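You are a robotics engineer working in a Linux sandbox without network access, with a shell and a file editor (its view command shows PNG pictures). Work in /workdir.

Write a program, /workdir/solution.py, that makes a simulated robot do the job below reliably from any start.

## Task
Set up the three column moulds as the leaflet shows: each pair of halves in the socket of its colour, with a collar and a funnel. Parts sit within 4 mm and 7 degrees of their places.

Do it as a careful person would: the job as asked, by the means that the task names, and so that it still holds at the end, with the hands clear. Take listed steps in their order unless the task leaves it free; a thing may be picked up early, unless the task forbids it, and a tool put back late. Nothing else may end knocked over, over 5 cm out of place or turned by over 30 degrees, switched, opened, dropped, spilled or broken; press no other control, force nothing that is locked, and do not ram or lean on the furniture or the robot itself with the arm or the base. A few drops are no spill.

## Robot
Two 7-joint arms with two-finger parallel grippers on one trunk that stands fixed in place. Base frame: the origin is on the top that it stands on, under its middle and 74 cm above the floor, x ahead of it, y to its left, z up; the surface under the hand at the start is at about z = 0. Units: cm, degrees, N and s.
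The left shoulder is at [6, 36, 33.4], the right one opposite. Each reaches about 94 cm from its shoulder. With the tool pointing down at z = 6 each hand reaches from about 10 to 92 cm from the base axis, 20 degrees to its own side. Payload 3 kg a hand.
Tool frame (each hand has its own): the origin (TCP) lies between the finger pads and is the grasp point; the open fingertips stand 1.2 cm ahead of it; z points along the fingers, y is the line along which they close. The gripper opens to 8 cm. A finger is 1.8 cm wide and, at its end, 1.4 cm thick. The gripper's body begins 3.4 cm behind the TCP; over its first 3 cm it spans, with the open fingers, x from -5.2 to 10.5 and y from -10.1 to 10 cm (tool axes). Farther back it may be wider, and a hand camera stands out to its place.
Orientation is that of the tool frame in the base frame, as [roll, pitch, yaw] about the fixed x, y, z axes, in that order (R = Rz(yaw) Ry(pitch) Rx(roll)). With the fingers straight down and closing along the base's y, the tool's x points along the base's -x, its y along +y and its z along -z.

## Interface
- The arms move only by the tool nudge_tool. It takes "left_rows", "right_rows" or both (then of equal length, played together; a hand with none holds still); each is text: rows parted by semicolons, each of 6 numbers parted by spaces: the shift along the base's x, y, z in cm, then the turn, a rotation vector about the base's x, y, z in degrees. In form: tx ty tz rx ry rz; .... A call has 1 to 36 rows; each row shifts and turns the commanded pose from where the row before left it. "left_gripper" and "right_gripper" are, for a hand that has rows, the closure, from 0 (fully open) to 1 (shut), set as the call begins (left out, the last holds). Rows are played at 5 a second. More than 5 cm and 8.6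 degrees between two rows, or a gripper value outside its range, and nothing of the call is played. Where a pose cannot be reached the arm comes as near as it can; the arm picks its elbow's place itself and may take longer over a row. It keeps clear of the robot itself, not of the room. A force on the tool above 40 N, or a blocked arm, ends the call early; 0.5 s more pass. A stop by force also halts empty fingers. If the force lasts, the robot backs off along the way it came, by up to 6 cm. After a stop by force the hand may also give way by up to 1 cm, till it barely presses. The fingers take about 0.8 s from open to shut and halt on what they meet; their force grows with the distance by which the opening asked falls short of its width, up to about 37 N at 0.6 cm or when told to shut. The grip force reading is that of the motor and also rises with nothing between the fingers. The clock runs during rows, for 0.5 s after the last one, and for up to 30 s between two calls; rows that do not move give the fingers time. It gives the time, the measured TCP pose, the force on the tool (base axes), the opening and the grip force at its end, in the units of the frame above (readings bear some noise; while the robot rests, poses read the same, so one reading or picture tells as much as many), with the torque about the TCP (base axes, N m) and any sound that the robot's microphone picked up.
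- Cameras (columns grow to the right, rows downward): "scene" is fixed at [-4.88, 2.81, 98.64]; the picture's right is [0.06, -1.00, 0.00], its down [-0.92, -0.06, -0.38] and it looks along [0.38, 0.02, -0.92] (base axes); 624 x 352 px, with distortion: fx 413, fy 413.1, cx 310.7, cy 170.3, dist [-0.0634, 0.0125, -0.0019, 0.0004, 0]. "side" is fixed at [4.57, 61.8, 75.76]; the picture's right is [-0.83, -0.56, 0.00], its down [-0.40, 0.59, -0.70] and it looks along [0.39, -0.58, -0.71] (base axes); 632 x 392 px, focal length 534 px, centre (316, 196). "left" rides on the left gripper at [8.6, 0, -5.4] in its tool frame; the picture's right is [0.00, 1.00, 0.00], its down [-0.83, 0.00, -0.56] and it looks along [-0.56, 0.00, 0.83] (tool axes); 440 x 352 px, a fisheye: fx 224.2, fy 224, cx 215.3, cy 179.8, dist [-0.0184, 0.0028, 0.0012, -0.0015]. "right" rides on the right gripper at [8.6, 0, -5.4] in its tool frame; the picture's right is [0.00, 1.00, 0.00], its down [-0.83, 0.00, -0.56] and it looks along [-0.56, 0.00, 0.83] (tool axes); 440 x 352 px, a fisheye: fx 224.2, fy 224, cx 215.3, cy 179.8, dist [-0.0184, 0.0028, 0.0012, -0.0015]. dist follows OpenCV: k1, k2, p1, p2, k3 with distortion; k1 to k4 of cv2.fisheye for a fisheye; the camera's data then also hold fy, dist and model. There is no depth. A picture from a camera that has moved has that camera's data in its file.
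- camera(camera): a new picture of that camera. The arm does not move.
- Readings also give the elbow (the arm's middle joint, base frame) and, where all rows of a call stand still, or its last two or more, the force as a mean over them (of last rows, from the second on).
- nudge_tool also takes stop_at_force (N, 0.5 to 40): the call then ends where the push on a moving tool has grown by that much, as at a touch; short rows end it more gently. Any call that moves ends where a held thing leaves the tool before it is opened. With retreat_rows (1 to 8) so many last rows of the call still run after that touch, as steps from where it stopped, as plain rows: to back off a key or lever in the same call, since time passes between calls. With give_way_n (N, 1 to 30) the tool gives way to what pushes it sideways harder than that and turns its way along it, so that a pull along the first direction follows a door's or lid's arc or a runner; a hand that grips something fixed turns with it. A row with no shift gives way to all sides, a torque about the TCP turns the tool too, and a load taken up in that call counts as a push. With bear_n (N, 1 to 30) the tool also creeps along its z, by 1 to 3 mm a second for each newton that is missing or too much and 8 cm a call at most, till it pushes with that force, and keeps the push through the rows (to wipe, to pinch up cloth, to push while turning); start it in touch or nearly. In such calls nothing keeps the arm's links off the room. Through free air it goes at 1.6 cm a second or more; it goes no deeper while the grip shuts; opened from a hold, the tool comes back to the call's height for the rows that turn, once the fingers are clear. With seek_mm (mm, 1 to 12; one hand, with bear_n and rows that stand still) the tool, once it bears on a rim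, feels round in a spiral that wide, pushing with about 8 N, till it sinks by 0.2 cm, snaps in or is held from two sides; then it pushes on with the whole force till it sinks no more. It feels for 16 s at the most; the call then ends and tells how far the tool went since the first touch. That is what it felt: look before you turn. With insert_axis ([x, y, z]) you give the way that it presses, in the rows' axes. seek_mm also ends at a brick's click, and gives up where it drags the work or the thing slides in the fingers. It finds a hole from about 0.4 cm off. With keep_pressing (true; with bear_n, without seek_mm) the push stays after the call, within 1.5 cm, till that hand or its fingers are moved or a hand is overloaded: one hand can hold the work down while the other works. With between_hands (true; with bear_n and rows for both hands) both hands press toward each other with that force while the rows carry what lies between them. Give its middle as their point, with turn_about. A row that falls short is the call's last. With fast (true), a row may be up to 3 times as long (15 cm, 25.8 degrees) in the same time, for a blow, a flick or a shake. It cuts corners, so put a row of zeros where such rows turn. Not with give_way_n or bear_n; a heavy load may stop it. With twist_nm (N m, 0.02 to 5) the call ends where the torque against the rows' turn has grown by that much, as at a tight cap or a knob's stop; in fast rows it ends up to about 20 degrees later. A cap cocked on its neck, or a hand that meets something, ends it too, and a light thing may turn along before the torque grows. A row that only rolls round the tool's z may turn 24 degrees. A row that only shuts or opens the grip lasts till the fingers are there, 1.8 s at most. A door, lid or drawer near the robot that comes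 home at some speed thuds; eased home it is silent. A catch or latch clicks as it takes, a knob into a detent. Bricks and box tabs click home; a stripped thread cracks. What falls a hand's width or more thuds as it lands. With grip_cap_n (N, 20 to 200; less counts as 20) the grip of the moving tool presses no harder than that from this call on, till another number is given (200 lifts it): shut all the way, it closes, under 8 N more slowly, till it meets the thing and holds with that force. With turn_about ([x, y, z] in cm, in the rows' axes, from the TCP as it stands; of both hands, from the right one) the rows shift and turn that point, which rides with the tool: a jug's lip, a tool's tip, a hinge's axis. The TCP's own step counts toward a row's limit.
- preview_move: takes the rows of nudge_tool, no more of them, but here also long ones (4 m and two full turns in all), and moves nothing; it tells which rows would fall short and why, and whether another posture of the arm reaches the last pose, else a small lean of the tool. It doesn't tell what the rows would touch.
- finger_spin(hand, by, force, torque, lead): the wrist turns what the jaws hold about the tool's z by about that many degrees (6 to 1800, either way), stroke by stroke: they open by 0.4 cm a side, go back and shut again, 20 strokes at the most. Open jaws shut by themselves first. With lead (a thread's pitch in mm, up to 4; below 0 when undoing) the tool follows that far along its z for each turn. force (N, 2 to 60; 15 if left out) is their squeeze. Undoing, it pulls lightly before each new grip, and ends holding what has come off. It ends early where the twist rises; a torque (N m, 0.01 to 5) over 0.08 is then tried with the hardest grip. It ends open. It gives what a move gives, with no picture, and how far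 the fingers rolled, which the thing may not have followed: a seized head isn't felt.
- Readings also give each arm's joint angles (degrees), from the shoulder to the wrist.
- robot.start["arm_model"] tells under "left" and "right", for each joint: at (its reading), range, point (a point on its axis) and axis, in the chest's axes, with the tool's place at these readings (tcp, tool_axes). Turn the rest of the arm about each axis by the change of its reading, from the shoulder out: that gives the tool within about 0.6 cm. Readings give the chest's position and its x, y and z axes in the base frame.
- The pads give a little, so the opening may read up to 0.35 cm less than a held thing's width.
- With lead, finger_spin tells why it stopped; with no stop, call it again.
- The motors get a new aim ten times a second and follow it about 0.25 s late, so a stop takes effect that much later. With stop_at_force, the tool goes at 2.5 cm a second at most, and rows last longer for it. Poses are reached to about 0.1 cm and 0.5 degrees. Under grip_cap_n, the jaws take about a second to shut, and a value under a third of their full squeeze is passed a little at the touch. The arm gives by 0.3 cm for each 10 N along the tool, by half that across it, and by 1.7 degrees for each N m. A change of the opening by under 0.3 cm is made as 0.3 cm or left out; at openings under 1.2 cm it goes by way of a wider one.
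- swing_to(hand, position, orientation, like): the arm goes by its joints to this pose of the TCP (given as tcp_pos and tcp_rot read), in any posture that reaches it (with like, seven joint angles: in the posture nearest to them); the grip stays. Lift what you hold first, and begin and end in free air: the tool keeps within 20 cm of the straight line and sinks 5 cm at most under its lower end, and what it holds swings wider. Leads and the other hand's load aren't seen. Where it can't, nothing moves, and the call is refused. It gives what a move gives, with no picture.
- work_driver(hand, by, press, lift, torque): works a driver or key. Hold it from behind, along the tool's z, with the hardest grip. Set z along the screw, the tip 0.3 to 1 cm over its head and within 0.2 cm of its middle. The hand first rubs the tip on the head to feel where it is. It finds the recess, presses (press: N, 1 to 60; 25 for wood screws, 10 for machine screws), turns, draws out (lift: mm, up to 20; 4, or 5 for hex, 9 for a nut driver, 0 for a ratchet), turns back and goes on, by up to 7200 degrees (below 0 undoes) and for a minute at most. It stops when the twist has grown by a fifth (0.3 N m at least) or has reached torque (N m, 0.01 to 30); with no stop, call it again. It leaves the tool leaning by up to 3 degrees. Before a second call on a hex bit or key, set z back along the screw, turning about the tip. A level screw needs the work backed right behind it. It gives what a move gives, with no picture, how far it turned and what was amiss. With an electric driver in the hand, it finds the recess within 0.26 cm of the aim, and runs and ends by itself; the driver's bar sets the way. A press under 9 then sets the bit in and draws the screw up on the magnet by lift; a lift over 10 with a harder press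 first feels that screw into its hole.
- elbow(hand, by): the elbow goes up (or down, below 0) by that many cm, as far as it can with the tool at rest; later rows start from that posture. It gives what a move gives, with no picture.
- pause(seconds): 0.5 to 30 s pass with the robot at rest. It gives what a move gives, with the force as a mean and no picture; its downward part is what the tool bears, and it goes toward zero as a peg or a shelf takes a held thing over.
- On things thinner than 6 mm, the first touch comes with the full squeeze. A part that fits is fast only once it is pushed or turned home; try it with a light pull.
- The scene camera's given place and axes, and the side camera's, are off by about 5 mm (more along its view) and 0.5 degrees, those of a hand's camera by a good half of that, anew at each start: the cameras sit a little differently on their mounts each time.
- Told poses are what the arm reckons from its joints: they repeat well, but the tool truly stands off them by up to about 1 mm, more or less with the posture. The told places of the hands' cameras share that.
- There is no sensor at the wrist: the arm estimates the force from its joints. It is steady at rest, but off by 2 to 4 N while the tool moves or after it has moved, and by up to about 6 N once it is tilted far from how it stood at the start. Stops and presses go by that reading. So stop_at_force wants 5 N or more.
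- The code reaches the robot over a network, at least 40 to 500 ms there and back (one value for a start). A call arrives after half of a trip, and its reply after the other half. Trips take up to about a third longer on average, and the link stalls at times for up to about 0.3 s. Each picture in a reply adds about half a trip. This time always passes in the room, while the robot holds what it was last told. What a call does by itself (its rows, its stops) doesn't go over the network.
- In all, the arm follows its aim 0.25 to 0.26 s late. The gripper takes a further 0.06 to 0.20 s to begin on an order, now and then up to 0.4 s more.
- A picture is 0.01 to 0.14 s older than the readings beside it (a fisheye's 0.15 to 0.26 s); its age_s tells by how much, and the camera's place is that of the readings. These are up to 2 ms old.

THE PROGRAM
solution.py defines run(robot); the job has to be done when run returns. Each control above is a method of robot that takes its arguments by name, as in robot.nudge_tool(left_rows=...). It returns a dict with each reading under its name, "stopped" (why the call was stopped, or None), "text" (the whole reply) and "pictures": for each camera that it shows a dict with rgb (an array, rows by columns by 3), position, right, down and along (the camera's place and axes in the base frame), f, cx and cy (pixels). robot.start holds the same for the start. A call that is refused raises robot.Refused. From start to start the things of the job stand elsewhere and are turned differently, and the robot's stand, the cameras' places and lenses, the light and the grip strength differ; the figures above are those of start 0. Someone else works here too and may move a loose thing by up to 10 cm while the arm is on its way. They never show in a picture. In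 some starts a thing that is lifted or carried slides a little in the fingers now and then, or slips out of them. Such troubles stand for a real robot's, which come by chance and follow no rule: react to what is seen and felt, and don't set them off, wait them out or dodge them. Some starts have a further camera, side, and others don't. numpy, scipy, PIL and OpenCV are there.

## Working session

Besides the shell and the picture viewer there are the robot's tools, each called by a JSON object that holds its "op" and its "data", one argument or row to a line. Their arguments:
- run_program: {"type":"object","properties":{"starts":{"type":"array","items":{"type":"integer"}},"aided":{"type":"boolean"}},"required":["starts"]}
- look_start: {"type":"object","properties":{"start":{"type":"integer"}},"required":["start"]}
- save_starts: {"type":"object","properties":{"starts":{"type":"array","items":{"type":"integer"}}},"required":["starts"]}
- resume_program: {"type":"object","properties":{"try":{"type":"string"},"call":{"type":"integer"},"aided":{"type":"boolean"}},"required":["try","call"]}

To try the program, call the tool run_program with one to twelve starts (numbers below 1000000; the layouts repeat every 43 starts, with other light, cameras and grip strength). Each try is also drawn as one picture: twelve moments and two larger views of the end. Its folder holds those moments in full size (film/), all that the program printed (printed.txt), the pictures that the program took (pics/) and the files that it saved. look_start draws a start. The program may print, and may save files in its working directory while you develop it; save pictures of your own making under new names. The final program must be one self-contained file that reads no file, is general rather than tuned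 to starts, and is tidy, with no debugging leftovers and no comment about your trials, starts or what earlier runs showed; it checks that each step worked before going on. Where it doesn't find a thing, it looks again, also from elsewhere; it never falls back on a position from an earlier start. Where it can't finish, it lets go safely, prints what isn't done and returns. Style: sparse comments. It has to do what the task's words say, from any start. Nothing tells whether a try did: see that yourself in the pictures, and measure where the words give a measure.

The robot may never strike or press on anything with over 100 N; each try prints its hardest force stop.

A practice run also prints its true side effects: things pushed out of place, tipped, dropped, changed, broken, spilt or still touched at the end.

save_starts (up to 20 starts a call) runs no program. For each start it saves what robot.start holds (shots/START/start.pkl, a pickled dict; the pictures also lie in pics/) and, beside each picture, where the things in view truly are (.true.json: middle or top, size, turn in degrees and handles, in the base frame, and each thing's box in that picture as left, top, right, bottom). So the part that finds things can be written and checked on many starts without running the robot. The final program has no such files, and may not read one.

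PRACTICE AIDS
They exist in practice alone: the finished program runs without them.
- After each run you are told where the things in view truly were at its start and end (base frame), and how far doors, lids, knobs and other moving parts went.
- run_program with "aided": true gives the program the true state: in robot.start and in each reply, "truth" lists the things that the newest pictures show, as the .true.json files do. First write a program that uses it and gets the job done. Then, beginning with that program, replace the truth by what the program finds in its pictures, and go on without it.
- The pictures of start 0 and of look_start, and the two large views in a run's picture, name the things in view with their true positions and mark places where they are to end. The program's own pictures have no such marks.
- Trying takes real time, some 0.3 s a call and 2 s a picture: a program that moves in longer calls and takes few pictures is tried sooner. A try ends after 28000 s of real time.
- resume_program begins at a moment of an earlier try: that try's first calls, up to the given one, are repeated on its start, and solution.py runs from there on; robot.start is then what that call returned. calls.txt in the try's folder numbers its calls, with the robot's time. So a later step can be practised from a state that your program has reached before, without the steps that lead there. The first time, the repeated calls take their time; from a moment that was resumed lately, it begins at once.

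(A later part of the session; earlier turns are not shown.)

```bash
cd /workdir && cat src/i_search.py src/j_world.py
```

```text
# ---------------------------------------------------------------- searching the table

CELL = 0.4
GRID_LOW, GRID_SIZE = np.array([4, -58, 0.2]), (150, 290, 42)
PART_COUNT = {("half", "green"): 2, ("half", "yellow"): 2, ("half", "purple"): 2, ("collar", None): 3, ("funnel", None): 3}
HOLDERS = {"half": ("rack", "stand"), "collar": (), "funnel": ("tray", "half")}
REST_HEIGHTS = {"half": {"table": 5.5, "rack": 6.3, "stand": SEAT_HEIGHT["half"]},
                "collar": {"table": 0.8, "tray": 2.4, "stand": SEAT_HEIGHT["collar"]},
                "funnel": {"table": 2.25, "tray": 2.6, "stand": SEAT_HEIGHT["funnel"]}}
FREE, RESTING, UPRIGHT = (1, 1, 1, 15, 15, 15), (1, 1, 0.02, 0.15, 0.15, 4), (1, 1, 0.01, 0.01, 0.01, 4)


def evidence(views, names):
    """For each material, how surely the views together put it in each cell of the space over the table."""
    cells = (np.indices(GRID_SIZE, np.float32).reshape(3, -1).T * CELL + GRID_LOW).astype(np.float32)
    sums, weights = np.zeros((2, len(names), len(cells)), np.float32)
    for view in views:
        distance = np.linalg.norm(cells - view.camera[:3, 3].astype(np.float32), axis=1)
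        near = np.flatnonzero(distance < 58)
        pixels = view.project(cells[near])
        shown = view.shows(pixels)
        near, (column, row) = near[shown], np.rint(pixels[shown]).astype(int).T
        free = np.ones(view.rgb.shape[:2], np.float32)
        for quad in view.project(view.gripper):
            cv2.fillConvexPoly(free, np.rint(quad).astype(np.int32), 0)
        weight = cv2.erode(free, np.ones((9, 9)))[row, column] * (30 / np.maximum(distance[near], 25)) ** 2
        coloured = np.max([view.likeness[name] for name in COLOURS + ("funnel",)], 0)
        for k, name in enumerate(names):
            own = view.likeness[name]
            sums[k, near] += weight * own[row, column]
            weights[k, near] += weight * (1 - 0.6 * np.maximum(coloured - own, 0))[row, column]
    return dict(zip(names, (sums / (weights + 0.15)) ** 2))


def cell_offsets(points):
    return np.rint(points / CELL).astype(np.int32) @ np.array([GRID_SIZE[1] * GRID_SIZE[2], GRID_SIZE[2], 1], np.int32)


def cell_places(index):
    return np.stack(np.unravel_index(index, GRID_SIZE), -1) * CELL + GRID_LOW


def around(x, y, z):
    return np.vstack([grid((-x, x), np.linspace(-y, y, 7)[1:-1], z), grid(np.linspace(-x, x, 7)[1:-1], (-y, y), z)])


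# Where a fixture shows which material: (material, weight, points).
SIGNS = {
    "stand": [(colour, 1, grid(x + np.array([-1.4, 0, 1.4]), (-3.65, 3.65), 3.3)) for colour, x in SOCKET_X.items()]
             + [("white", 1, grid((-12, -4.25, 4.25, 12), (-4, -2, 0, 2, 4), 3.3)), ("white", -1, around(14.2, 6.2, 3.3))],
    "rack": [("wood", 1, around(6.7, 7.7, 2.6)), ("wood", 0.5, grid((-4, 0, 4), (-2.8, 2.8), 2.6)),
             ("wood", -1, around(8.5, 9.5, 2.6))],
    "tray": [("wood", 1, around(6.8, 9.3, 1.4)), ("wood", 0.5, grid(0, (-7, -3.3, 0, 3.3, 7), 1.4)),
             ("wood", -1, around(8.5, 11, 1.4))],
    "leaflet": [("white", 1, apply(LEAFLET_FACE, grid(np.linspace(-20, 20, 15), 0, (0.9, 6, 12)))),
                ("white", 1, apply(LEAFLET_FACE, grid((-20, 20), 0, np.arange(1, 13, 2)))),
                ("white", -1, apply(LEAFLET_FACE, grid((-22.5, 22.5), 0, np.arange(1, 9, 2)))),
                ("white", -1, grid(np.linspace(-20, 20, 15), -11, 0.2))],
}


def sign_score(thing, views):
    """How well the views show the fixture's materials where they belong."""
    score = 0
    for name, weight, points in SIGNS[thing.kind]:
        pixels = [view.project(apply(thing.T, points)) for view in views]
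        values = [sample(view.likeness[name], at[view.shows(at)]) for view, at in zip(views, pixels)]
        score += weight * np.concatenate(values + [[0]]).mean()
    return score


def find_fixture(kind, found, views, others):
    """The fixture, where it agrees best with the views."""
    anchors = cell_offsets(grid(np.arange(0, GRID_SIZE[0], 2), np.arange(0, GRID_SIZE[1], 2), 0) * CELL)
    turns = spin("z", np.arange(0, 180 if kind in ("rack", "tray") else 360, 4))
    scores = np.zeros((len(turns), len(anchors)), np.float32)
    for name, weight, points in SIGNS[kind]:
        for score, offsets in zip(scores, cell_offsets(apply(turns, points) - (0, 0, GRID_LOW[2]))):
            score += weight * found[name].take(offsets[:, None] + anchors, mode="clip").mean(0)
    places = cell_places(anchors) * (1, 1, 0)
    scores[:, point_gap(places, solids_of(t for t in others if t.kind not in EXTENT)) < 3] = -9
    starts = []
    for turn, anchor in zip(*np.unravel_index(np.argsort(-scores, axis=None)[:300], scores.shape)):
        T = pose(places[anchor]) @ turns[turn]
        if len(starts) < 5 and all(np.dot(apart(T, other), (1, 0.1)) > 3 for other in starts):
            starts.append(T)
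    tried = [Thing(kind, None, T) for T in starts]
    for thing in tried:
        fit(thing, views, others, UPRIGHT, (8, 6, 4, 3, 2))
        thing.score = agreement(thing, views, others)[0]
    return max(tried, key=lambda thing: thing.score + sign_score(thing, views))


def orientations(step, most, rolls):
    """Poses whose z axes lean by up to most degrees, about step apart, each with these rolls."""
    leans = [spin("z", a) @ spin("y", lean) for lean in np.arange(0, most + 1, step)
             for a in np.linspace(0, 360, max(round(360 / step * np.sin(np.radians(lean))), 1), endpoint=False)]
    return (np.array(leans)[:, None] @ spin("z", np.asarray(rolls, float))).reshape(-1, 4, 4)


# The search poses of a part, points in its material (the first is the anchor) and points just outside it.
Probe = namedtuple("Probe", "turns inside outside twins")
PROBES = {
    "half": Probe(orientations(11.25, 90, np.arange(0, 180, 15)),
                  np.vstack([[(0, 0, 0)], grid((-1.7, 1.7), 0, (5.1, -5.1, 2)), grid((-1.7, 1.7), (-0.5, 0.5), (-3, 0, 4.8))]),
                  np.vstack([grid((-2.9, 2.9), 0, (-4, 0, 3, 5)), grid((-1.3, 1.3), (-1.6, 1.6), (-4, 0, 3, 5)),
                             grid((-1.5, 0, 1.5), 0, (-6.3, 6.3))]),
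                  pose(turn=[(0, 0, 0), (0, 0, 180), (180, 0, 0), (0, 180, 0)])),
    "collar": Probe(orientations(15, 90, np.arange(0, 360, 10)),
                    np.vstack([[(0, 1.92, 0.4)], grid((-2.3, 2.3), (-1.9, 1.9), 0.4), [(0, -1.92, 0.4)],
                               around(2.32, 1.92, (-0.4, 0.5))]),
                    np.vstack([around(3.3, 2.9, 0.6), around(2.3, 1.9, 1.8)[::2], around(1, 0.6, 0.8)[::5]]), np.eye(4)[None]),
    "funnel": Probe(orientations(15, 180, [0]),
                    np.vstack([[(0, 0, 0)], ring(circle(2.1, np.r_[0:360:90]), 1.9), [(0, 0, -1.9), (0, 0, -1.2)],
                               ring(circle(2.1, np.r_[45:360:90]), 1.9), ring(circle(1.1, np.r_[0:360:90]), -0.3)]),
                    np.vstack([ring(circle(r, np.r_[0:360:45]), z) for r, z in ((3.1, 1.8), (2.3, -0.8), (1.5, -2), (2, 3))]),
                    np.eye(4)[None]),
}


def likely_poses(kind, found, vague, count):
    """Distinct poses in which a part fills the cells found for its material and leaves those round it empty."""
    turns, inside, outside, twins = PROBES[kind]
    contrast = found - uniform_filter(found.reshape(GRID_SIZE), (15, 15, 1)).ravel()
    anchors = np.flatnonzero(contrast > 0.15)
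    anchors = anchors[np.argsort(-contrast[anchors])[:8000]].astype(np.int32)
    within, without = (cell_offsets(apply(turns, points - inside[0])) for points in (inside, outside))
    filled = np.maximum(found, vague)
    rough = sum(filled.take(offsets[:, None] + anchors, mode="clip") for offsets in within.T[:7])
    rough -= sum(found.take(offsets[:, None] + anchors, mode="clip") for offsets in without.T[::len(outside) // 5])
    turn, anchor = np.nonzero(rough > max(1, np.percentile(rough[::5, ::3], 96) if rough.size else 0))
    anchor = anchors[anchor]
    score = (filled.take(within[turn] + anchor[:, None], mode="clip").mean(1)
             - found.take(without[turn] + anchor[:, None], mode="clip").mean(1) + 0.1 * (turns[turn, 2, 2] > 0.999))
    order = np.argsort(-score)[:60000]
    poses = pose(cell_places(anchor[order])) @ turns[turn[order]] @ pose(-inside[0])
    poses = poses[apply(poses, inside)[..., 2].min(1) > -0.2]
    chosen, nearby = [], np.zeros(len(poses))
    while len(poses) and len(chosen) * len(twins) < count:
        best = poses[0]
        chosen.append(best)
        distance = np.linalg.norm(poses[:, :3, 3] - best[:3, 3], axis=1)
        alike = np.einsum("nij,ij->nj", poses[:, :3, :3], best[:3, :3])
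        alike = alike[:, 2] > 0.85 if kind == "funnel" else np.abs(alike).min(1) > 0.93
        nearby += distance < 2.5
        keep = ~(alike & (distance < 1.1)) & (nearby * len(twins) < 10)
        poses, nearby = poses[keep], nearby[keep]
    return [T @ twin for T in chosen for twin in twins]


def best_views(views, point, count, within=np.inf):
    def distance(view):
        return np.linalg.norm(view.camera[:3, 3] - point)

    shown = [view for view in views if view.shows(view.project(point), 14) and not view.hidden(point[None], [])[0]]
    return sorted((view for view in shown if distance(view) < within), key=distance)[:count]


def overlap(first, second):
    return box_gap(first.solids(), second.solids()) < -0.35 and apart(first.T, second.T)[0] < 8


def cells_in(boxes):
    filled = np.zeros(GRID_SIZE, bool)
    for frame, half in boxes:
        corners = (apply(frame, CORNERS * half) - GRID_LOW) / CELL
        low, high = np.clip([corners.min(0), corners.max(0) + 1], 0, GRID_SIZE).astype(int)
        places = (np.moveaxis(np.indices(high - low), 0, -1) + low) * CELL + GRID_LOW
        filled[tuple(map(slice, low, high))] |= point_gap(places, [(frame, half)]) == 0
    return filled.ravel()


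def best_fit(part, starts, views, others, radii=(4, 3, 2, 1.5), spread=FREE, axes=np.eye(3)):
    """Fits the part from each start and keeps the best; in doubt, the upright or the first."""
    results = []
    for part.T in starts:
        fit(part, views, others, spread, radii, axes)
        score = agreement(part, views, others)[0] - (height_range(part.solids())[0] < -0.6)
        results.append((score + 0.05 * (part.T[2, 2] > 0.98) + 0.02 * (not results), score, part.T))
    _, part.score, part.T = max(results, key=lambda result: result[0])


def polish(part, views, others):
    """Tries the part's look-alike poses, and poses a little way off, for a better fit."""
    best_fit(part, part.T @ PROBES[part.kind].twins, views, others)
    nudges = np.vstack([np.eye(3), -np.eye(3)])
    for _ in range(3):
        before = part.score
        starts = [*displaced(part.T, 0.5 * nudges), *displaced(part.T, (0, 0, 0), 14 * nudges)]
        best_fit(part, [part.T] + starts, views, others)
        if part.score < before + 0.02:
            break


def settle(part, views, others):
    """Sets the part level on what it stands on, if the views bear that out about as well."""
    free, levels = part.T, REST_HEIGHTS[part.kind]
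    under = [t.kind for t in others if t.kind in levels and point_gap(free[:3, 3] * (1, 1, 0), t.solids()) < 0.05]
    drop = free[2, 3] - levels[(under + ["table"])[0]]
    if lean_of(free) < 11 and abs(drop) < 0.8:
        part.T = raised(levelled(free), -drop)
        fit(part, views, others, RESTING, (6, 4, 2.5, 1.5, 1.5))
        if agreement(part, views, others)[0] < part.score - 0.12:
            part.T = free


def find_parts(kind, colour, wanted, found, views, others):
    """The likeliest further parts of one sort, the surest first."""
    def apart_from_all(part):
        return not any(overlap(part, other) for other in parts + others if other.kind in EXTENT)

    vague = np.float32(0.4) * cells_in(solids_of(t for t in others if t.kind in HOLDERS[kind]))
    found = found * ~cells_in(solids_of(others) + FEET)
    tried, parts = [], []
    for T in likely_poses(kind, found, vague, 20 * wanted + 30):
        near = best_views(views, T[:3, 3], 4)
        if len(near) > 1:
            tried.append(Thing(kind, colour, T))
            best_fit(tried[-1], [T], near, others, (4, 3, 2))
    for part in sorted(tried, key=lambda part: -part.score):
        if len(parts) <= wanted and part.score > 0.2 and apart_from_all(part):
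            near = best_views(views, part.T[:3, 3], 5)
            polish(part, near, others + parts)
            settle(part, near, others + parts)
            if apart_from_all(part):
                parts.append(part)
    return sorted(parts, key=lambda part: -part.score)

# ---------------------------------------------------------------- what is known of the table

STEPS = [(kind, colour) for kind in ("half", "collar", "funnel") for colour in COLOURS]
FIXTURES = ("stand", "leaflet", "tray", "rack")
SURE = {"half": 0.42, "collar": 0.56, "funnel": 0.52, **dict.fromkeys(FIXTURES, 0.35)}
WALL = box((62, 90), 90, (0, 150))
UNKNOWN_HEIGHT, HALF_HEIGHT = 27, 12.2


class World:
    def __init__(self):
        self.things, self.held, self.hints, self.overview = [], None, [], []

    def one(self, kind):
        return next((thing for thing in self.things if thing.kind == kind), None)

    def loose(self):
        return [thing for thing in self.things if thing.kind in EXTENT and not thing.seat]

    def seated(self, kind, colour):
        return [thing for thing in self.things if thing.kind == kind and thing.seat == colour]

    def undone(self):
        return [step for step in STEPS if len(self.seated(*step)) < 1 + (step[0] == "half")]

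    def missing(self):
        known = Counter((thing.kind, thing.colour) for thing in self.things + [self.held] if thing)
        return Counter({**{(kind, None): 1 for kind in FIXTURES}, **PART_COUNT}) - known

    def solids(self, *but):
        return [TABLE] + solids_of(thing for thing in self.things if thing not in but)

    def tall(self):
        return self.one("leaflet").solids() if self.one("leaflet") else [WALL]

    def top(self, but=None):
        if not self.one("leaflet"):
            return UNKNOWN_HEIGHT
        tops = [height_range(t.solids())[1] for t in self.things if t is not but and t.kind != "leaflet"]
        return max(tops + [HALF_HEIGHT if self.missing() else STAND_TOP])

    def work_space(self, hand):
        standing = [(t.T, np.array(EXTENT[t.kind])) for t in self.things
                    if t.kind in EXTENT and height_range(t.solids())[1] > 5.5]
        return Space(hand, PARK, self.tall() + standing, 5)

    def hover(self, tool, part, T):
        """The tool pose, raised till the hand and a part that is held at T clear all else."""
        low, high = height_range(placed(T, SOLIDS[part.kind]))
        lowest = height_range(placed(tool, HAND_BODY + finger_boxes(8)))[0] - 1
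        return raised(tool, max(self.top(part) - min(low, lowest), high - lowest) + 2.7)

    def judge(self, part):
        """Notes the column, if any, on which the part is in its place."""
        part.seat = None
        for colour in ([part.colour] if part.colour else COLOURS) if self.one("stand") else ():
            distance, angle = apart(np.array(seats(part.kind, colour, self.one("stand"))), part.T)
            if part.kind == "funnel":
                angle = np.degrees(np.arccos(part.T[2, 2].clip(-1, 1)))
            if ((distance < 0.36) & (angle < 5)).any():
                part.seat = colour

    def shift_seated(self, before):
        for part in self.things:
            if part.seat:
                part.T = self.one("stand").T @ np.linalg.solve(before, part.T)

    def follow(self, thing, views):
        """Fits the thing anew; tells whether the views still show it there."""
        others, before = self.things, thing.T
        if thing.kind in EXTENT:
            best_fit(thing, [before], views, others, (8, 6, 4, 3, 2, 1.5))
            if thing.score < SURE[thing.kind] + 0.15:
                thing.T = before
                polish(thing, views, others)
            settle(thing, views, others)
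        else:
            fit(thing, views, others, UPRIGHT, (6, 4, 3, 2, 1.5))
            thing.score = agreement(thing, views, others)[0]
        if thing.score < SURE[thing.kind] - 0.1:
            thing.T = before
            return False
        if thing.kind == "stand":
            self.shift_seated(before)
        elif thing.kind in EXTENT:
            self.judge(thing)
        return True

    def track(self, part, views):
        """Corrects a seated part's pose a little; tells whether the views, as far as they show it, agree."""
        before = part.T
        fit(part, views, self.things, (0.1, 0.1, 0.01, 0.15, 0.15, 0.3))
        score, count = agreement(part, views, self.things)
        if score < 0.25 or apart(before, part.T)[0] > 0.4:
            part.T = before
            return count < 30
        return True

    def covered(self, part):
        above = {"half": "collar", "collar": "funnel"}.get(part.kind)
        return bool(part.seat and self.seated(above, part.seat))

    def displaced_things(self, view):
        """The things that the view ought to show well, and does not show where they were."""
        gone = []
        for thing in self.things:
            if np.linalg.norm(thing.T[:3, 3] - view.camera[:3, 3]) < 36 and not self.covered(thing):
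                copy = Thing(thing.kind, thing.colour, thing.T)
                others = [other for other in self.things if other is not thing]
                fit(copy, [view], others, (0.1, 0.1, 0.05, 0.5, 0.5, 1))
                score, count = agreement(copy, [view], others)
                if count > 45 and score < 0.15:
                    gone.append(thing)
        return gone

    def review(self, views, fixtures):
        """Drops the fixtures, or else the parts, that the views do not bear out."""
        for thing in [t for t in self.things[::-1] if (t.kind in FIXTURES) == fixtures]:
            near = best_views(views, thing.T[:3, 3], 5, 48)
            if len(near) > 1 and not self.covered(thing) and agreement(thing, near, self.things)[1] > 60:
                steady = thing.seat and self.track(thing, near) and agreement(thing, near, self.things)[0] > SURE[thing.kind]
                if not steady and not self.follow(thing, near):
                    self.things.remove(thing)

    def find_fixtures(self, views):
        stand = self.one("stand")
        self.review(views, True)
        kinds = [kind for kind in FIXTURES if not self.one(kind)]
        found = evidence(views, COLOURS + ("white", "wood")) if kinds else None
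        for kind in kinds:
            fixture = find_fixture(kind, found, views, self.things)
            if fixture.score > SURE[kind]:
                self.things.append(fixture)
        if stand and self.one("stand") and "stand" in kinds:
            self.shift_seated(stand.T)

    def update(self, views):
        """Checks what is known against the views, and searches them for what is missing."""
        self.find_fixtures(views)
        self.review(views, False)
        self.hints = []
        sorts = {sort: count for sort, count in self.missing().items() if sort[0] in EXTENT}
        materials = [colour or {"collar": "dark"}.get(kind, kind) for kind, colour in sorts]
        found = evidence(views, materials) if sorts else None
        for ((kind, colour), count), material in zip(sorts.items(), materials):
            for part in find_parts(kind, colour, count, found[material], views, self.things)[:count]:
                if part.score > SURE[kind]:
                    self.judge(part)
                    self.things.append(part)
                else:
                    self.hints.append(part.T[:2, 3])

    def free_spots(self, near):
        """Places on the bare table with room round them, the handiest first."""
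        spots = grid(np.arange(16, 45, 2), np.arange(-46, 47, 2), 0)
        room = point_gap(spots, solids_of(self.things) + FEET)
        cost = np.linalg.norm(spots - near * (1, 1, 0), axis=1) / 12 + np.maximum(11 - room, 0) / 1.5
        cost += np.linalg.norm(spots - (30, 0, 0), axis=1) / 12
        patch, chosen = grid(np.arange(-4, 5), np.arange(-4, 5), 0), []
        for spot in spots[[i for i in np.argsort(cost) if room[i] > 4]]:
            if len(chosen) < 6 and all(np.linalg.norm(spot - other) > 7 for other in chosen):
                views = best_views(self.overview, spot, 5)
                if any(sample(v.likeness["table"], v.project(spot + patch)).mean() > 0.93 for v in views):
                    chosen.append(spot)
        return chosen
```

```bash
cd /workdir && cat src/k_plan.py src/l_job.py
```

```text
# ---------------------------------------------------------------- planning

RISE = (0, 0.7, 1.5, 3, 5, 8, 12)
# seat: the column that the part goes to, or None where it is only set aside.
Goal = namedtuple("Goal", "cost T seat")
Pick = namedtuple("Pick", "hand part grasp")
# The ways in which a part can be set on the table, with their costs.
RESTS = {"half": [(0, pose((0, 0, 5.5))), (8, pose((0, 0, 0.9), (90, 0, 0))), (8, pose((0, 0, 0.9), (-90, 0, 0)))],
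         "collar": [(0, pose((0, 0, 0.8))), (0, pose((0, 0, 0.8), (180, 0, 0)))],
         "funnel": [(0, pose((0, 0, 2.25)))]
                   + [(cost, pose((0, 0, z), (lean, 0, 0)) @ spin("z", a))
                      for cost, z, lean in ((3, 1.85, 64), (6, 2.4, 88)) for a in range(0, 360, 30)]}


def tilt_cost(tool):
    lean = np.degrees(np.arccos(np.clip(-tool[..., 2, 2], -1, 1)))
    return np.where(lean < 56, (lean / 20) ** 2, np.inf)


def clearance_cost(tool, grasp, solids):
    """How tight it is for the hand to come straight down to this pose, and to shut and open there."""
    fingers = finger_boxes(grasp.opening) + finger_boxes(grasp.width - 0.3)[::3]
    lifts = pose(np.outer(RISE, (0, 0, 1))) @ tool
    gaps = []
    for boxes, least in ((fingers, 0.08), (HAND_BODY, 0.45)):
        gaps.append(box_gap([b for T in lifts for b in placed(T, boxes)], solids) - least)
        if gaps[-1] < 0:
            return np.inf
    return 5 * max(0.4 - gaps[0], 0) + 3 * max(1.2 - gaps[1], 0)


def cheapest(candidates):
    """Yields (cost, item) from the cheapest on. A candidate is (cost, item, further costs worked out on demand)."""
    queue = [(cost, index, item, more) for index, (cost, item, more) in enumerate(candidates) if np.isfinite(cost)]
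    heapq.heapify(queue)
    while queue:
        cost, index, item, more = heapq.heappop(queue)
        extra = next(more, None)
        if extra is None:
            yield cost, item
        elif np.isfinite(extra):
            heapq.heappush(queue, (cost + extra, index, item, more))


class Planner:
    """Chooses the hand, the part, the grasp and the goal of one carry. shunned: (hand, tool pose) of failed tries."""

    def __init__(self, world, body, shunned):
        self.world, self.shunned, self.known = world, shunned, {}
        self.joints = {hand: body.joints(hand) for hand in HANDS}
        self.spaces = {hand: world.work_space(hand) for hand in HANDS}

    def remembered(self, function, *arguments):
        key = (function.__name__,) + tuple(np.round(a, 2).tobytes() if isinstance(a, np.ndarray) else id(a)
                                           for a in arguments)
            self.known[key] = function(*arguments)

    def room(self, part, grasp, T):
        tool = T @ grasp.tool
        if box_gap(placed(tool, HAND_BODY), placed(T, SOLIDS[part.kind])) < 0.4:
            return np.inf
        return clearance_cost(tool, grasp, self.world.solids(part))

    def reach(self, hand, tool, top):
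        failures = sum(h == hand and np.dot(apart(T, tool), (1, 0.1)) < 2 for h, T in self.shunned)
        return self.spaces[hand].entry([top, tool], self.joints[hand])[0] + 4 * failures - 1.5

    def costs_at(self, pick, T):
        hand, part, grasp = pick
        yield self.remembered(self.room, part, grasp, T)
        yield self.remembered(self.reach, hand, T @ grasp.tool, self.world.hover(T @ grasp.tool, part, T))

    def goal_for(self, pick, goals):
        """(cost, goal) of the best of the goals for this grasp, or None."""
        goals = [goal for goal in goals if pick.grasp.fits or not goal.seat]
        poses = np.array([goal.T for goal in goals]).reshape(-1, 4, 4)
        costs = tilt_cost(poses @ pick.grasp.tool) + apart(pick.part.T, poses)[1] / 180 if goals else ()
        return next(cheapest((goal.cost + cost, goal, self.costs_at(pick, goal.T))
                             for goal, cost in zip(goals, costs)), None)

    def pick_for(self, parts, goals):
        """The best way to take one of the parts so that it can go to one of the goals, or None."""
        if not goals:
            return None
        poses, picks, plans = np.array([goal.T for goal in goals]), [], []
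        for part in parts:
            for grasp in GRASPS[part.kind]:
                cost = grasp.cost + tilt_cost(part.T @ grasp.tool)
                if (grasp.fits or not goals[0].seat) and np.isfinite(tilt_cost(poses @ grasp.tool)).any():
                    for pick in (Pick(hand, part, grasp) for hand in HANDS):
                        parked = travel(self.joints[pick.hand], PARK) < 10
                        picks.append((cost + 1.5 * parked, pick, self.costs_at(pick, part.T)))
        for cost, pick in itertools.islice(cheapest(picks), 80):
            if len(plans) > 11 or any(total < cost + 0.5 for total, _ in plans):
                break
            best = self.goal_for(pick, goals)
            plans += [(cost + best[0], pick)] if best else []
        return min(plans, key=lambda plan: plan[0])[1] if plans else None

    def seat_goals(self, kind, colour):
        taken = [part.T for part in self.world.seated(kind, colour)]
        return [Goal(0, T, colour) for T in seats(kind, colour, self.world.one("stand"))
                if all(apart(T, other)[0] > 0.9 for other in taken)]

    def rest_goals(self, part, rests):
        others, goals = solids_of(t for t in self.world.things if t is not part), []
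        for rank, spot in enumerate(self.world.free_spots(part.T[:3, 3])):
            for turned in pose(spot, np.outer(np.arange(0, 360, 30), (0, 0, 1))):
                for cost, T in rests:
                    if point_gap(apply(turned @ T, CORNERS * EXTENT[part.kind]), others).min() > 2:
                        goals.append(Goal(cost + rank / 2, turned @ T, None))
        return goals

# ---------------------------------------------------------------- the job

MIDDLE, FAR_SIDE = (32, 0), {"left": (30, -28), "right": (30, 30)}
# How far a part travels from the rim of its seat till it is home.
DEPTH = {"half": 2.2, "collar": 1.8, "funnel": 1.25}
IN_HAND = (0.5, 0.06, 0.5, 0.6, 8, 0.6)
PROBE_OFFSETS = ((0, 0), (0, 0), (0, 0.12), (0, -0.12), (0.12, 0), (-0.12, 0))
ROUNDS_PER_STEP = 24


def other_hand(hand):
    return HANDS[hand == "left"]


class Job:
    def __init__(self, robot):
        self.body, self.world, self.eyes = Body(robot), World(), {}
        self.hand, self.retreat = "left", None
        self.load = self.origin = None
        self.shunned, self.doubted, self.jams = [], [], 0

    # ---- getting about

    def swing(self, hand, q):
        self.hand, self.retreat = hand, None
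        for arm, goal in ((other_hand(hand), PARK), (hand, q)):
            if travel(self.body.joints(arm), goal) > (0.5 if arm == hand else 10):
                space = Space(arm, self.body.joints(other_hand(arm)), self.world.tall(), self.world.top())
                carried = self.load and self.load.hand == arm
                self.body.swing(arm, goal, space, self.load_corners() if carried else ())

    def load_corners(self):
        return apply(np.linalg.inv(self.load.grasp.tool), CORNERS * EXTENT[self.load.part.kind])

    def go_over(self, pick, T):
        """Brings the hand above the pose from which it takes or sets down a part at T."""
        tool = T @ pick.grasp.tool
        top = self.world.hover(tool, pick.part, T)
        q = self.world.work_space(pick.hand).entry([top, tool], self.body.joints(pick.hand))[1]
        self.shunned.append((pick.hand, tool))
        if q is None:
            raise Setback(f"the {pick.part} is out of reach")
        self.swing(pick.hand, q)
        self.retreat = top

    def rise(self):
        if self.retreat is not None:
            retreat, self.retreat = self.retreat, None
            tool = self.body.tool(self.hand)
            height = max(retreat[2, 3] - tool[2, 3], 0)
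            self.body.move(self.hand, raised(tool, height))

    # ---- looking

    def look(self):
        picture, tool = self.body.picture(self.hand), self.body.tool(self.hand)
        eye = self.eyes.setdefault(self.hand, Eye(picture, tool))
        if self.load:
            self.load.part.T = tool @ np.linalg.inv(self.load.grasp.tool)
        return View(picture, eye, tool, self.body.opening(self.hand))

    def scan(self, hand, point, height, yaws=(60, 180, 300)):
        """Views of a place from several sides."""
        space, todo, views = Space(hand, PARK, self.world.tall(), self.world.top()), [], []
        height = max(height, self.world.top() + 5 + 10 * bool(self.load))
        for yaw in yaws:
            for turn in (0, 20, -20, 40, -40):
                T = pose((*point, height), (0, 0, yaw + turn)) @ DOWN @ pose((3, 0, 0))
                cost, q = space.entry([T], self.body.joints(hand))
                if cost < 12 and space.gaps(q[None], ())[0, 1] > 2:
                    todo.append(T)
                    break
        while todo:
            choices = [space.entry([T], self.body.joints(hand))[1] for T in todo]
            nearest = int(np.argmin(travel(self.body.joints(hand), np.array(choices))))
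            del todo[nearest]
            self.swing(hand, choices[nearest])
            if not self.load and self.body.opening(hand) < 7.5:
                self.body.grip(hand, 8)
            views.append(self.look())
            if self.load:
                self.check_grip()
                views[-1].cover(self.load.part)
        return views

    def calibrate(self, hand, views):
        """Finds how the hand's camera really sits, from views of the stand from far and near."""
        stand = self.world.one("stand")
        yaw = np.degrees(np.arctan2(stand.T[1, 0], stand.T[0, 0]))
        close = self.scan(hand, stand.T[:2, 3], 17, (yaw + 90, yaw - 90))
        chosen = close + best_views(views, stand.T[:3, 3], 4)
        fit(stand, chosen, self.world.things, UPRIGHT, (8, 6, 4, 3, 2, 1.5, 1.5), eye=self.eyes[hand])
        if agreement(stand, chosen, self.world.things)[0] < SURE["stand"]:
            raise Setback("the stand is not where it was seen")
        return close

    def first_look(self):
        for hand in HANDS:
            tool = self.body.tool(hand)
            if hand not in self.eyes:
                self.body.play(hand, self.body.rows(hand, [raised(tool, max(42 - tool[2, 3], 0))], 2.5))
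        everything = []
        for hand in HANDS:
            views = []
            for count, point in enumerate((MIDDLE, FAR_SIDE[hand], (20, 14), (20, -14), FAR_SIDE[other_hand(hand)])):
                views += self.scan(hand, point, 32)
                if count:
                    self.world.find_fixtures(views)
                    if self.world.one("stand") and self.world.one("leaflet"):
                        break
            else:
                raise Setback("the stand or the leaflet is not to be seen")
            everything += views + self.calibrate(hand, views)
        self.world.overview = everything
        self.world.update(everything)
        self.survey(None, everything)

    def stations(self, point):
        if point is not None:
            yield (np.clip(point[0], 20, 40), np.clip(point[1], -42, 42)), 30
        for place in (MIDDLE, *FAR_SIDE.values(), (20, 18), (20, -18), (38, 40), (38, -40)):
            for hint in self.world.hints[:2]:
                yield hint, 20
            yield place, 32

    def survey(self, point, views=()):
        """Looks over the place, if one is given, and then elsewhere till every thing is accounted for."""
        views, visited = list(views), []
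        for place, height in self.stations(point):
            if views and not self.world.missing():
                return
            if all(np.linalg.norm(np.r_[place, height] - done) > 4 for done in visited):
                visited.append(np.r_[place, height])
                fresh = self.scan(self.hand, place, height)
                if len(fresh) < 2 and not self.load:
                    fresh += self.scan(other_hand(self.hand), place, height)
                views += fresh
                if fresh:
                    self.world.update(views)

    def check_surroundings(self, view):
        gone = [thing for thing in self.world.displaced_things(view) if thing not in self.doubted]
        self.doubted += gone
        if gone:
            raise Setback(f"the {gone[0]} is not where it was")

    # ---- picking up

    def holds(self, pick):
        return abs(self.body.opening(pick.hand) - pick.grasp.width) < min(0.75, 0.6 * pick.grasp.width)

    def check_grip(self):
        if not self.holds(self.load):
            raise Setback(f"the {self.load.part} has left the fingers")

    def clear_of(self, part, tool):
        """The tool pose, raised till the fingertips are a little above the part."""
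        return raised(tool, height_range(part.solids())[1] - height_range(placed(tool, finger_boxes(6)))[0] + 1)

    def pick_up(self, pick):
        hand, part, grasp = pick
        planned, views = part.T, []
        self.go_over(pick, planned)
        self.body.grip(hand, grasp.opening)
        for near in (False, True):
            if near:
                low = self.clear_of(part, part.T @ grasp.tool)
                self.body.move(hand, raised(low, self.retreat[2, 3] - low[2, 3]), low)
            views.append(self.look())
            self.check_surroundings(views[-1])
            if not self.world.follow(part, views) or agreement(part, views[-1:], self.world.things)[0] < 0.2:
                raise Setback(f"the {part} is not where it was")
            tight = np.isinf(clearance_cost(part.T @ grasp.tool, grasp, self.world.solids(part)))
            if part.seat or tight or np.dot(apart(planned, part.T), (1, 0.1)) > 3:
                return self.rise()
        tool = part.T @ grasp.tool
        self.body.move(hand, self.clear_of(part, tool))
        self.body.feel(hand, tool, step=0.4, force=8)
        if not self.body.arrived(hand, tool, 0.35):
            raise Setback(f"the fingers did not get round the {part}")
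        self.body.grip(hand, 0)
        if not self.holds(pick):
            self.body.grip(hand, grasp.opening)
            raise Setback(f"the fingers did not shut on the {part}")
        self.shunned.pop()
        self.world.things.remove(part)
        self.load, self.origin, self.world.held, self.jams = pick, part.T, part, 0
        self.body.move(hand, raised(self.body.tool(hand), 2.5), step=1)
        self.rise()

    # ---- putting down

    def look_at_load(self):
        """A view, from which the held part's pose in the fingers is measured anew."""
        view = self.look()
        self.check_grip()
        part, axes = self.load.part, view.tool[:3, :3]
        slides = [pose((0, 0, -down)) @ view.tool @ spin("y", swung) @ np.linalg.inv(self.load.grasp.tool)
                  for down in (0, 0.4, 0.8, 1.3, 2, -0.4) for swung in (0, 9, -9)]
        best_fit(part, slides, [view], [], (8, 6, 4, 3, 2, 1.5), IN_HAND, axes)
        if part.score < 0.3:
            self.jams += 1
            raise Setback(f"the {part} cannot be made out in the fingers")
        self.load = self.load._replace(grasp=self.load.grasp._replace(tool=np.linalg.solve(part.T, view.tool)))
        view.cover(part)
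        return view

    def aim(self, goal, views):
        """The poses in which the held part enters its seat and ends in it, by the latest views."""
        world, part, stand = self.world, self.load.part, self.world.one("stand")
        halves = world.seated("half", goal.seat)
        if not world.follow(stand, views) or not all(world.track(half, views) for half in halves):
            raise Setback(f"the {goal.seat} socket is not as it was")
        T = min(seats(part.kind, goal.seat, stand), key=lambda T: np.dot(apart(T, goal.T), (1, 0.1)))
        if part.kind != "half":
            necks = [apply(half.T, np.array([[0, -0.9, 4.6]]))[0] for half in halves]
            twist = np.mean([np.arcsin(np.cross(stand.T[:3, 0], h.T[:3, 0])[2] * np.sign(stand.T[:3, 0] @ h.T[:3, 0]))
                             for h in halves])
            T = displaced(T, (np.mean(necks, 0) - T[:3, 3]) * (1, 1, 0), (0, 0, np.degrees(twist)))
            return T, T
        entry = T @ pose((0, 0.08, 0))
        if not halves:
            return entry, entry
        x, y, _ = np.linalg.solve(T, halves[0].T)[:3, 3]
        return entry, T @ pose((np.clip(x, -0.15, 0.15), np.clip(y + 1.78, -0.2, 0.08), 0))

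    def seat_load(self, goal):
        hand, part, _ = self.load
        depth, stand = DEPTH[part.kind], self.world.one("stand")
        views = [self.look_at_load()]
        self.check_surroundings(views[0])
        entry, _ = self.aim(goal, views)
        beside = pose(entry[:3, 1] * 0.5 * bool(part.kind == "half" and self.world.seated("half", goal.seat)))
        low = beside @ raised(entry, depth + 2.5) @ self.load.grasp.tool
        self.body.move(hand, raised(low, max(self.body.tool(hand)[2, 3] - low[2, 3], 0)), step=1.5)
        self.body.feel(hand, low, step=0.5, force=10)
        for offset in PROBE_OFFSETS:
            for height in (depth + 0.6, None):
                views = views[:1] + [self.look_at_load()]
                entry, end = (pose(stand.T[:3, :2] @ offset) @ T @ self.load.grasp.tool for T in self.aim(goal, views))
                if height:
                    self.body.feel(hand, raised(entry, height), step=0.4, force=8)
            self.body.feel(hand, raised(entry, depth + 0.4), raised(entry, 0.9), raised(end, 0.5), raised(end, -0.6))
            self.check_grip()
            if self.body.tool(hand)[2, 3] < end[2, 3] + 0.35:
                return
            self.body.move(hand, raised(entry, depth + 1.2), step=0.6)
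        self.jams += 2
        raise Setback(f"the {part} does not go into its place")

    def lower_load(self, goal):
        self.check_surroundings(self.look_at_load())
        tool = goal.T @ self.load.grasp.tool
        self.body.move(self.hand, raised(tool, self.body.tool(self.hand)[2, 3] - tool[2, 3]), raised(tool, 2))
        self.body.feel(self.hand, raised(tool, -0.8))
        self.check_grip()
        if self.body.tool(self.hand)[2, 3] > tool[2, 3] + 0.8:
            raise Setback(f"there is something under the {self.load.part}")

    def release(self):
        hand, part, grasp = self.load
        part.T = self.body.tool(hand) @ np.linalg.inv(grasp.tool)
        self.body.grip(hand, grasp.opening)
        self.world.things.append(part)
        self.load = self.world.held = None
        self.body.move(hand, self.clear_of(part, self.body.tool(hand)), step=1)

    def put_down(self, goal):
        part = self.load.part
        self.go_over(self.load, goal.T)
        (self.seat_load if goal.seat else self.lower_load)(goal)
        self.shunned.pop()
        self.release()
        views = [self.look()]
        self.rise()
        views.append(self.look())
        if goal.seat:
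            self.world.follow(self.world.one("stand"), views)
        if not self.world.follow(part, views) or part.seat != goal.seat:
            raise Setback(f"the {part} did not stay where it was put")

    # ---- deciding

    def in_the_way(self, colour):
        column = box(2.5, 2.1, (SOCKET_FLOOR, 18), self.world.one("stand").T @ pose((SOCKET_X[colour], 0, 0)))
        return [part for part in self.world.loose() if box_gap(part.solids(), [column]) < -0.1]

    def choose_pick(self, kind, colour):
        world, planner = self.world, Planner(self.world, self.body, self.shunned)
        parts = [part for part in world.loose() if part.kind == kind and part.colour in (None, colour)]
        blocking = self.in_the_way(colour)
        if not parts or not world.one("stand"):
            raise Setback(f"no {kind} is to be seen for the {colour} column")
        if len(blocking) < 2 and all(part in parts for part in blocking):
            pick = planner.pick_for(blocking or parts, planner.seat_goals(kind, colour))
            if pick:
                return pick
        neighbours = sorted(world.loose(), key=lambda other: min(apart(other.T, part.T)[0] for part in parts))
        for part in blocking + neighbours[:len(parts) + 3]:
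            pick = planner.pick_for([part], planner.rest_goals(part, RESTS[part.kind]))
            if pick:
                return pick
        raise Setback(f"there is no way to take a {kind} for the {colour} column")

    def choose_goal(self, step):
        """The held part's seat if it can go there, or else a place on the table."""
        part, planner = self.load.part, Planner(self.world, self.body, self.shunned)
        best = None
        if step and self.jams < 2 and part.kind == step[0] and part.colour in (None, step[1]):
            if self.world.one("stand") and not self.in_the_way(step[1]):
                best = planner.goal_for(self.load, planner.seat_goals(*step))
        as_it_is = raised(part.T, -height_range(part.solids())[0])
        as_it_is[:2, 3] = 0
        best = best or planner.goal_for(self.load, planner.rest_goals(part, RESTS[part.kind] + [(25, as_it_is)]))
        if not best:
            raise Setback(f"there is nowhere to put the {part}")
        return best[1]

    def recover(self):
        point = self.body.tool(self.hand)[:2, 3]
        if self.load and not self.holds(self.load):
            self.load.part.T = self.origin
            self.world.things.append(self.load.part)
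            self.load = self.world.held = None
        self.rise()
        if self.world.overview:
            self.survey(point)

    def inspect(self):
        stand = self.world.one("stand")
        self.world.update(self.scan(self.hand, stand.T[:2, 3], 24))

    def work(self):
        rounds, troubled, inspected = Counter(), False, False
        while self.world.undone() or not inspected:
            step = (self.world.undone() + [None])[0]
            rounds[step] += 1
            if rounds[step] > ROUNDS_PER_STEP:
                return
            try:
                if troubled:
                    self.recover()
                elif not self.world.overview:
                    self.first_look()
                elif self.load:
                    self.look_at_load()
                    self.put_down(self.choose_goal(step))
                elif step:
                    self.pick_up(self.choose_pick(*step))
                else:
                    self.inspect()
                troubled, inspected = False, not (step or troubled)
            except Setback as setback:
                print(f"Setback: {setback}")
                troubled = True

    def let_go(self):
        """Sets down what is still held: on a free place if that works, else on what lies under it."""
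        try:
            self.rise()
            if self.load and self.holds(self.load):
                self.put_down(self.choose_goal(None))
        except Setback as setback:
            print(f"Setback: {setback}")
            if self.load and self.holds(self.load):
                self.retreat = self.body.tool(self.hand)
                self.body.feel(self.hand, raised(self.retreat, -self.retreat[2, 3]), step=0.4)
                self.release()

    def finish(self):
        try:
            self.let_go()
            self.rise()
            self.swing(self.hand, PARK)
        except Setback as setback:
            print(f"Setback: {setback}")
        for kind, colour in self.world.undone():
            print(f"Not done: the {colour} column's {'halves' if kind == 'half' else kind}")
        if not self.world.undone():
            print("All three moulds are set up.")


def run(robot):
    job = Job(robot)
    try:
        job.work()
    finally:
        job.finish()
```

```bash
cd /workdir && cat dev/log.py dev/build.sh dev/why.sh dev/show.py dev/vis.py; ls dev tmp runs
```

```text
# ================= DEV ONLY
import time, pickle, builtins, traceback
np.set_printoptions(suppress=True, precision=2, linewidth=200)
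LOG = open('log.txt', 'w'); SHOTS = []; TRUTH = [None]; T0 = time.time()
NAMES={'column stand':'stand','shell holder':'rack','funnel holder':'tray','column mould leaflet':'leaflet','column collar':'collar','pouring funnel':'funnel'}
def log(*a): builtins.print(*a, file=LOG, flush=True)
SAID=[]
def print(*a):
    log('!!', *a); SAID.append(a)
    if len(SAID)<7 or 'All' in a[0]: builtins.print(*(str(x)[:110] for x in a))
def yaw_of(T): return np.degrees(np.arctan2(T[1,0],T[0,0]))
def err(p):
    c=[t for t in TRUTH[0] or [] if ('half' if 'half' in t['name'] else NAMES.get(t['name']))==p.kind and (not p.colour or p.colour in t['name'])]
    if not c: return ''
    t=min(c,key=lambda t:np.linalg.norm(t['centre']-p.T[:3,3]));dy=(yaw_of(p.T)-t['yaw']+180)%360-180
    if p.kind in('collar','rack','tray'): dy=(dy+90)%180-90
    if p.kind=='funnel': dy=0
    d=p.T[:3,3]-t['centre']
    if p.kind not in EXTENT: d[2]=0
    return f"ERR {d} y{dy:.1f} true tilt {t['tilt']}"
def desc(p): return f"{p} {p.T[:3,3]} yaw {yaw_of(p.T):.1f} tilt {np.degrees(np.arccos(p.T[2,2].clip(-1,1))):.1f} s{p.score:.2f} {p.seat or ''}"
def wrap(cls, name, after):
    f = getattr(cls, name)
    def g(self, *a, **k):
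        t=time.time(); r = f(self, *a, **k); after(self, r, time.time()-t, *a); return r
    setattr(cls, name, g)
def picture(self, hand):
    self.state = self.robot.pause(seconds=0.5)
    r = self.robot.camera(camera=hand); TRUTH[0] = r.get('truth'); pic = dict(r['pictures'][hand])
    import sys
    tag = sys._getframe(2).f_code.co_name + '<' + sys._getframe(3).f_code.co_name
    SHOTS.append(dict(tag=tag, hand=hand, pic=pic, state={k:v for k,v in self.state.items() if k not in('pictures','truth','text')}, truth=r.get('truth')))
    log(f"  shot {len(SHOTS)-1} {tag} t{self.state['time_s']} {hand} {self.state[hand+'_tcp_pos']} gap {self.opening(hand)}")
    return pic
Body.picture = picture
def st(b,h): return f"{b.state[h+'_tcp_pos']} F{b.state[h+'_ft_force']} gap {b.opening(h)} margin {joint_margin(b.joints(h)):.0f} {(b.state['stopped'] or '')[:60]}"
wrap(Body,'feel',lambda s,r,t,h,*T: log('  feel',st(s,h),'left',difference(s.tool(h),T[-1])[0]))
wrap(Body,'grip',lambda s,r,t,h,o: log('  grip',o,st(s,h),s.state[h+'_grasp_force']))
_move=Body.move
def move(s,h,*T,**k):
    try: _move(s,h,*T,**k)
    except Setback: log('  MOVE FAILED',st(s,h),difference(s.tool(h),T[-1]),s.joints(h),s.state['text'][:300]); raise
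Body.move=move
_hop=Body.hop
def hop(s,h,q):
    _hop(s,h,q)
    if travel(s.joints(h),q)>15: log('  HOP OFF',s.joints(h),q)
Body.hop=hop
wrap(World,'follow',lambda s,r,t,p,v: log('    follow',len(v),'' if r else 'FAILED',desc(p),err(p)))
wrap(World,'track',lambda s,r,t,p,v: log('    track',len(v),'' if r else 'FAILED',desc(p),np.round(agreement(p,v,s.things),2),err(p)))
wrap(World,'update',lambda s,r,t,v: log(f'UPDATE {len(v)} views {t:.0f}s missing',dict(s.missing()),'hints',s.hints,''.join('\n      '+desc(p) for p in s.things)))
wrap(Job,'look_at_load',lambda s,r,t: log('    held',desc(s.load.part),'grasp',s.load.grasp.tool[:3,3],err(s.load.part)))
wrap(Job,'choose_pick',lambda s,r,t,*a: log('PICK',a,r.hand,desc(r.part),'w',r.grasp.width,'at',r.grasp.tool[:3,3],'lean',lean_of(r.grasp.tool).round(),lean_of(r.part.T@r.grasp.tool).round(),f'{t:.1f}s'))
wrap(Job,'choose_goal',lambda s,r,t,*a: log('GOAL',r.seat,r.T[:3,3],'tilt',lean_of(r.T).round(),'lean',lean_of(r.T@s.load.grasp.tool).round(),f'{t:.1f}s'))
wrap(Job,'aim',lambda s,r,t,g,v: log('    aim',[np.linalg.solve(s.world.one('stand').T,T)[:3,3] for T in r]))
_run=run
def run(robot):
    swing_to=robot.swing_to
    try: _run(robot)
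    except Exception: log(traceback.format_exc()); builtins.print('CRASH')
    finally:
        log('END real',round(time.time()-T0)); pickle.dump(SHOTS,open('shots.pkl','wb'))
cd /workdir; cat src/*.py > solution.py; [ "$1" = final ] || cat dev/log.py $1 >> solution.py; python -m py_compile solution.py && wc -l solution.py
# usage: why.sh run [before] [max]
grep -B${2:-4} -m${3:-4} "^!! Setback" /workdir/runs/$1/log.txt | cut -c1-175
import sys,pickle,cv2
sys.path.insert(0,'dev')
from mont import mont
S=pickle.load(open(sys.argv[1]+'/shots.pkl','rb'))
idx=[int(a) for a in sys.argv[4:]]
mont([cv2.putText(S[i]['pic']['rgb'][:,:,::-1].copy(),f"{i} {S[i]['tag']}",(3,14),0,.45,(0,0,255),1) for i in idx],int(sys.argv[2]),'tmp/a.png',float(sys.argv[3]))
import sys,pickle,time,glob,json
sys.path.insert(0,'/workdir/dev')
from mont import mont
PARTS=sorted(glob.glob('/workdir/src/[a-y]_*.py'))
exec(''.join(open(f).read() for f in PARTS))
np.set_printoptions(suppress=True,precision=2,linewidth=160)
NAMES={'column stand':'stand','shell holder':'rack','funnel holder':'tray','column mould leaflet':'leaflet','column collar':'collar','pouring funnel':'funnel'}
def from_truth(truth):
    out=[]
    for t in truth:
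        kind='half' if 'half' in t['name'] else NAMES.get(t['name'])
        if not kind: continue
        c=np.array(t['centre'],float)
        if kind not in EXTENT: c[2]=0
        th=Thing(kind,t['name'].split()[0] if kind=='half' else None,pose(c,(0,0,t['yaw']+90*(kind=='leaflet')*0))); th.tilt=t['tilt']; out.append(th)
    return out
def load(run):
    S=pickle.load(open(glob.glob(f'/workdir/runs/{run}')[0]+'/shots.pkl','rb'));eyes={};views=[]
    for s in S:
        h=s['hand'];T=pose(s['state'][h+'_tcp_pos']);T[:3,:3]=Rotation.from_euler('xyz',s['state'][h+'_tcp_rot'],degrees=True).as_matrix()
        eyes.setdefault(h,Eye(s['pic'],T))
        v=View(s['pic'],eyes[h],T,s['state'][h+'_finger_gap']);v.tag,v.hand,v.truth,v.state=s['tag'],h,s['truth'],s['state'];views.append(v)
    return views,eyes
def all_truth(views):
    out=[]
    for v in views:
        for t in from_truth(v.truth):
            if not any(o.kind==t.kind and np.linalg.norm(o.T[:3,3]-t.T[:3,3])<.5 for o in out): out.append(t)
    return out
def draw(view,things,scale=2,crop=None,others=(),gamma=.8):
    im=cv2.resize((view.rgb[:,:,::-1]**gamma*255).astype(np.uint8),None,fx=scale,fy=scale,interpolation=cv2.INTER_CUBIC)
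    for t in things:
        tr=trace(view,t,list(things)+list(others))
        for u,o in zip(tr.pixels,tr.outline): cv2.circle(im,tuple(np.round((u+.5)*scale-.5).astype(int)),1,(255,0,0) if o else (255,255,0),-1)
    if crop is not None:
        u=view.project(crop[0]); x,y=np.clip(u-crop[1],0,view.size-2*crop[1]).astype(int)*scale; im=im[y:y+2*crop[1]*scale,x:x+2*crop[1]*scale]
    return im
def yaw_of(T): return np.degrees(np.arctan2(T[1,0],T[0,0]))
def calibrated(run):
    views,eyes=load(run);truth=all_truth(views[:16]);st=[t for t in truth if t.kind=='stand'][0]
    for h in eyes:
        vs=[v for v in views[:16] if v.hand==h and v.tag in('mid','stand')]
        if vs: fit(st,vs,[],UPRIGHT,(8,6,4,3,2,1.5,1.5),eye=eyes[h])
    return views,eyes,truth
dev:
base.py
build.sh
e1.py
e2.py
kin0.py
kin1.py
log.py
meas.py
meas2.py
meas3.py
mont.py
ov.py
ov2.py
scanjob.py
show.py
stub0.py
stubjob.py
vis.py
why.sh

runs:
002_start1
005_start0
006_start0
007_start0
008_start0
009_start12
009_start15
009_start39
009_start42
010_start45
010_start47
010_start53
010_start57
010_start61
010_start66
010_start68
010_start76
010_start78
010_start84
011_start0
012_start0
013_start0
013_start12

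tmp:
a.png
b.png
cols.pkl
d_plan_old.py
k.py
o1.txt
o2.txt
ov0.png
ov1.png
ov2.png
ov3.png
standfit.pkl
standfit2.pkl
t1.py
t2.py
t3.py
t4.py
t5.py
t6.py
t7.py
t8.py
```

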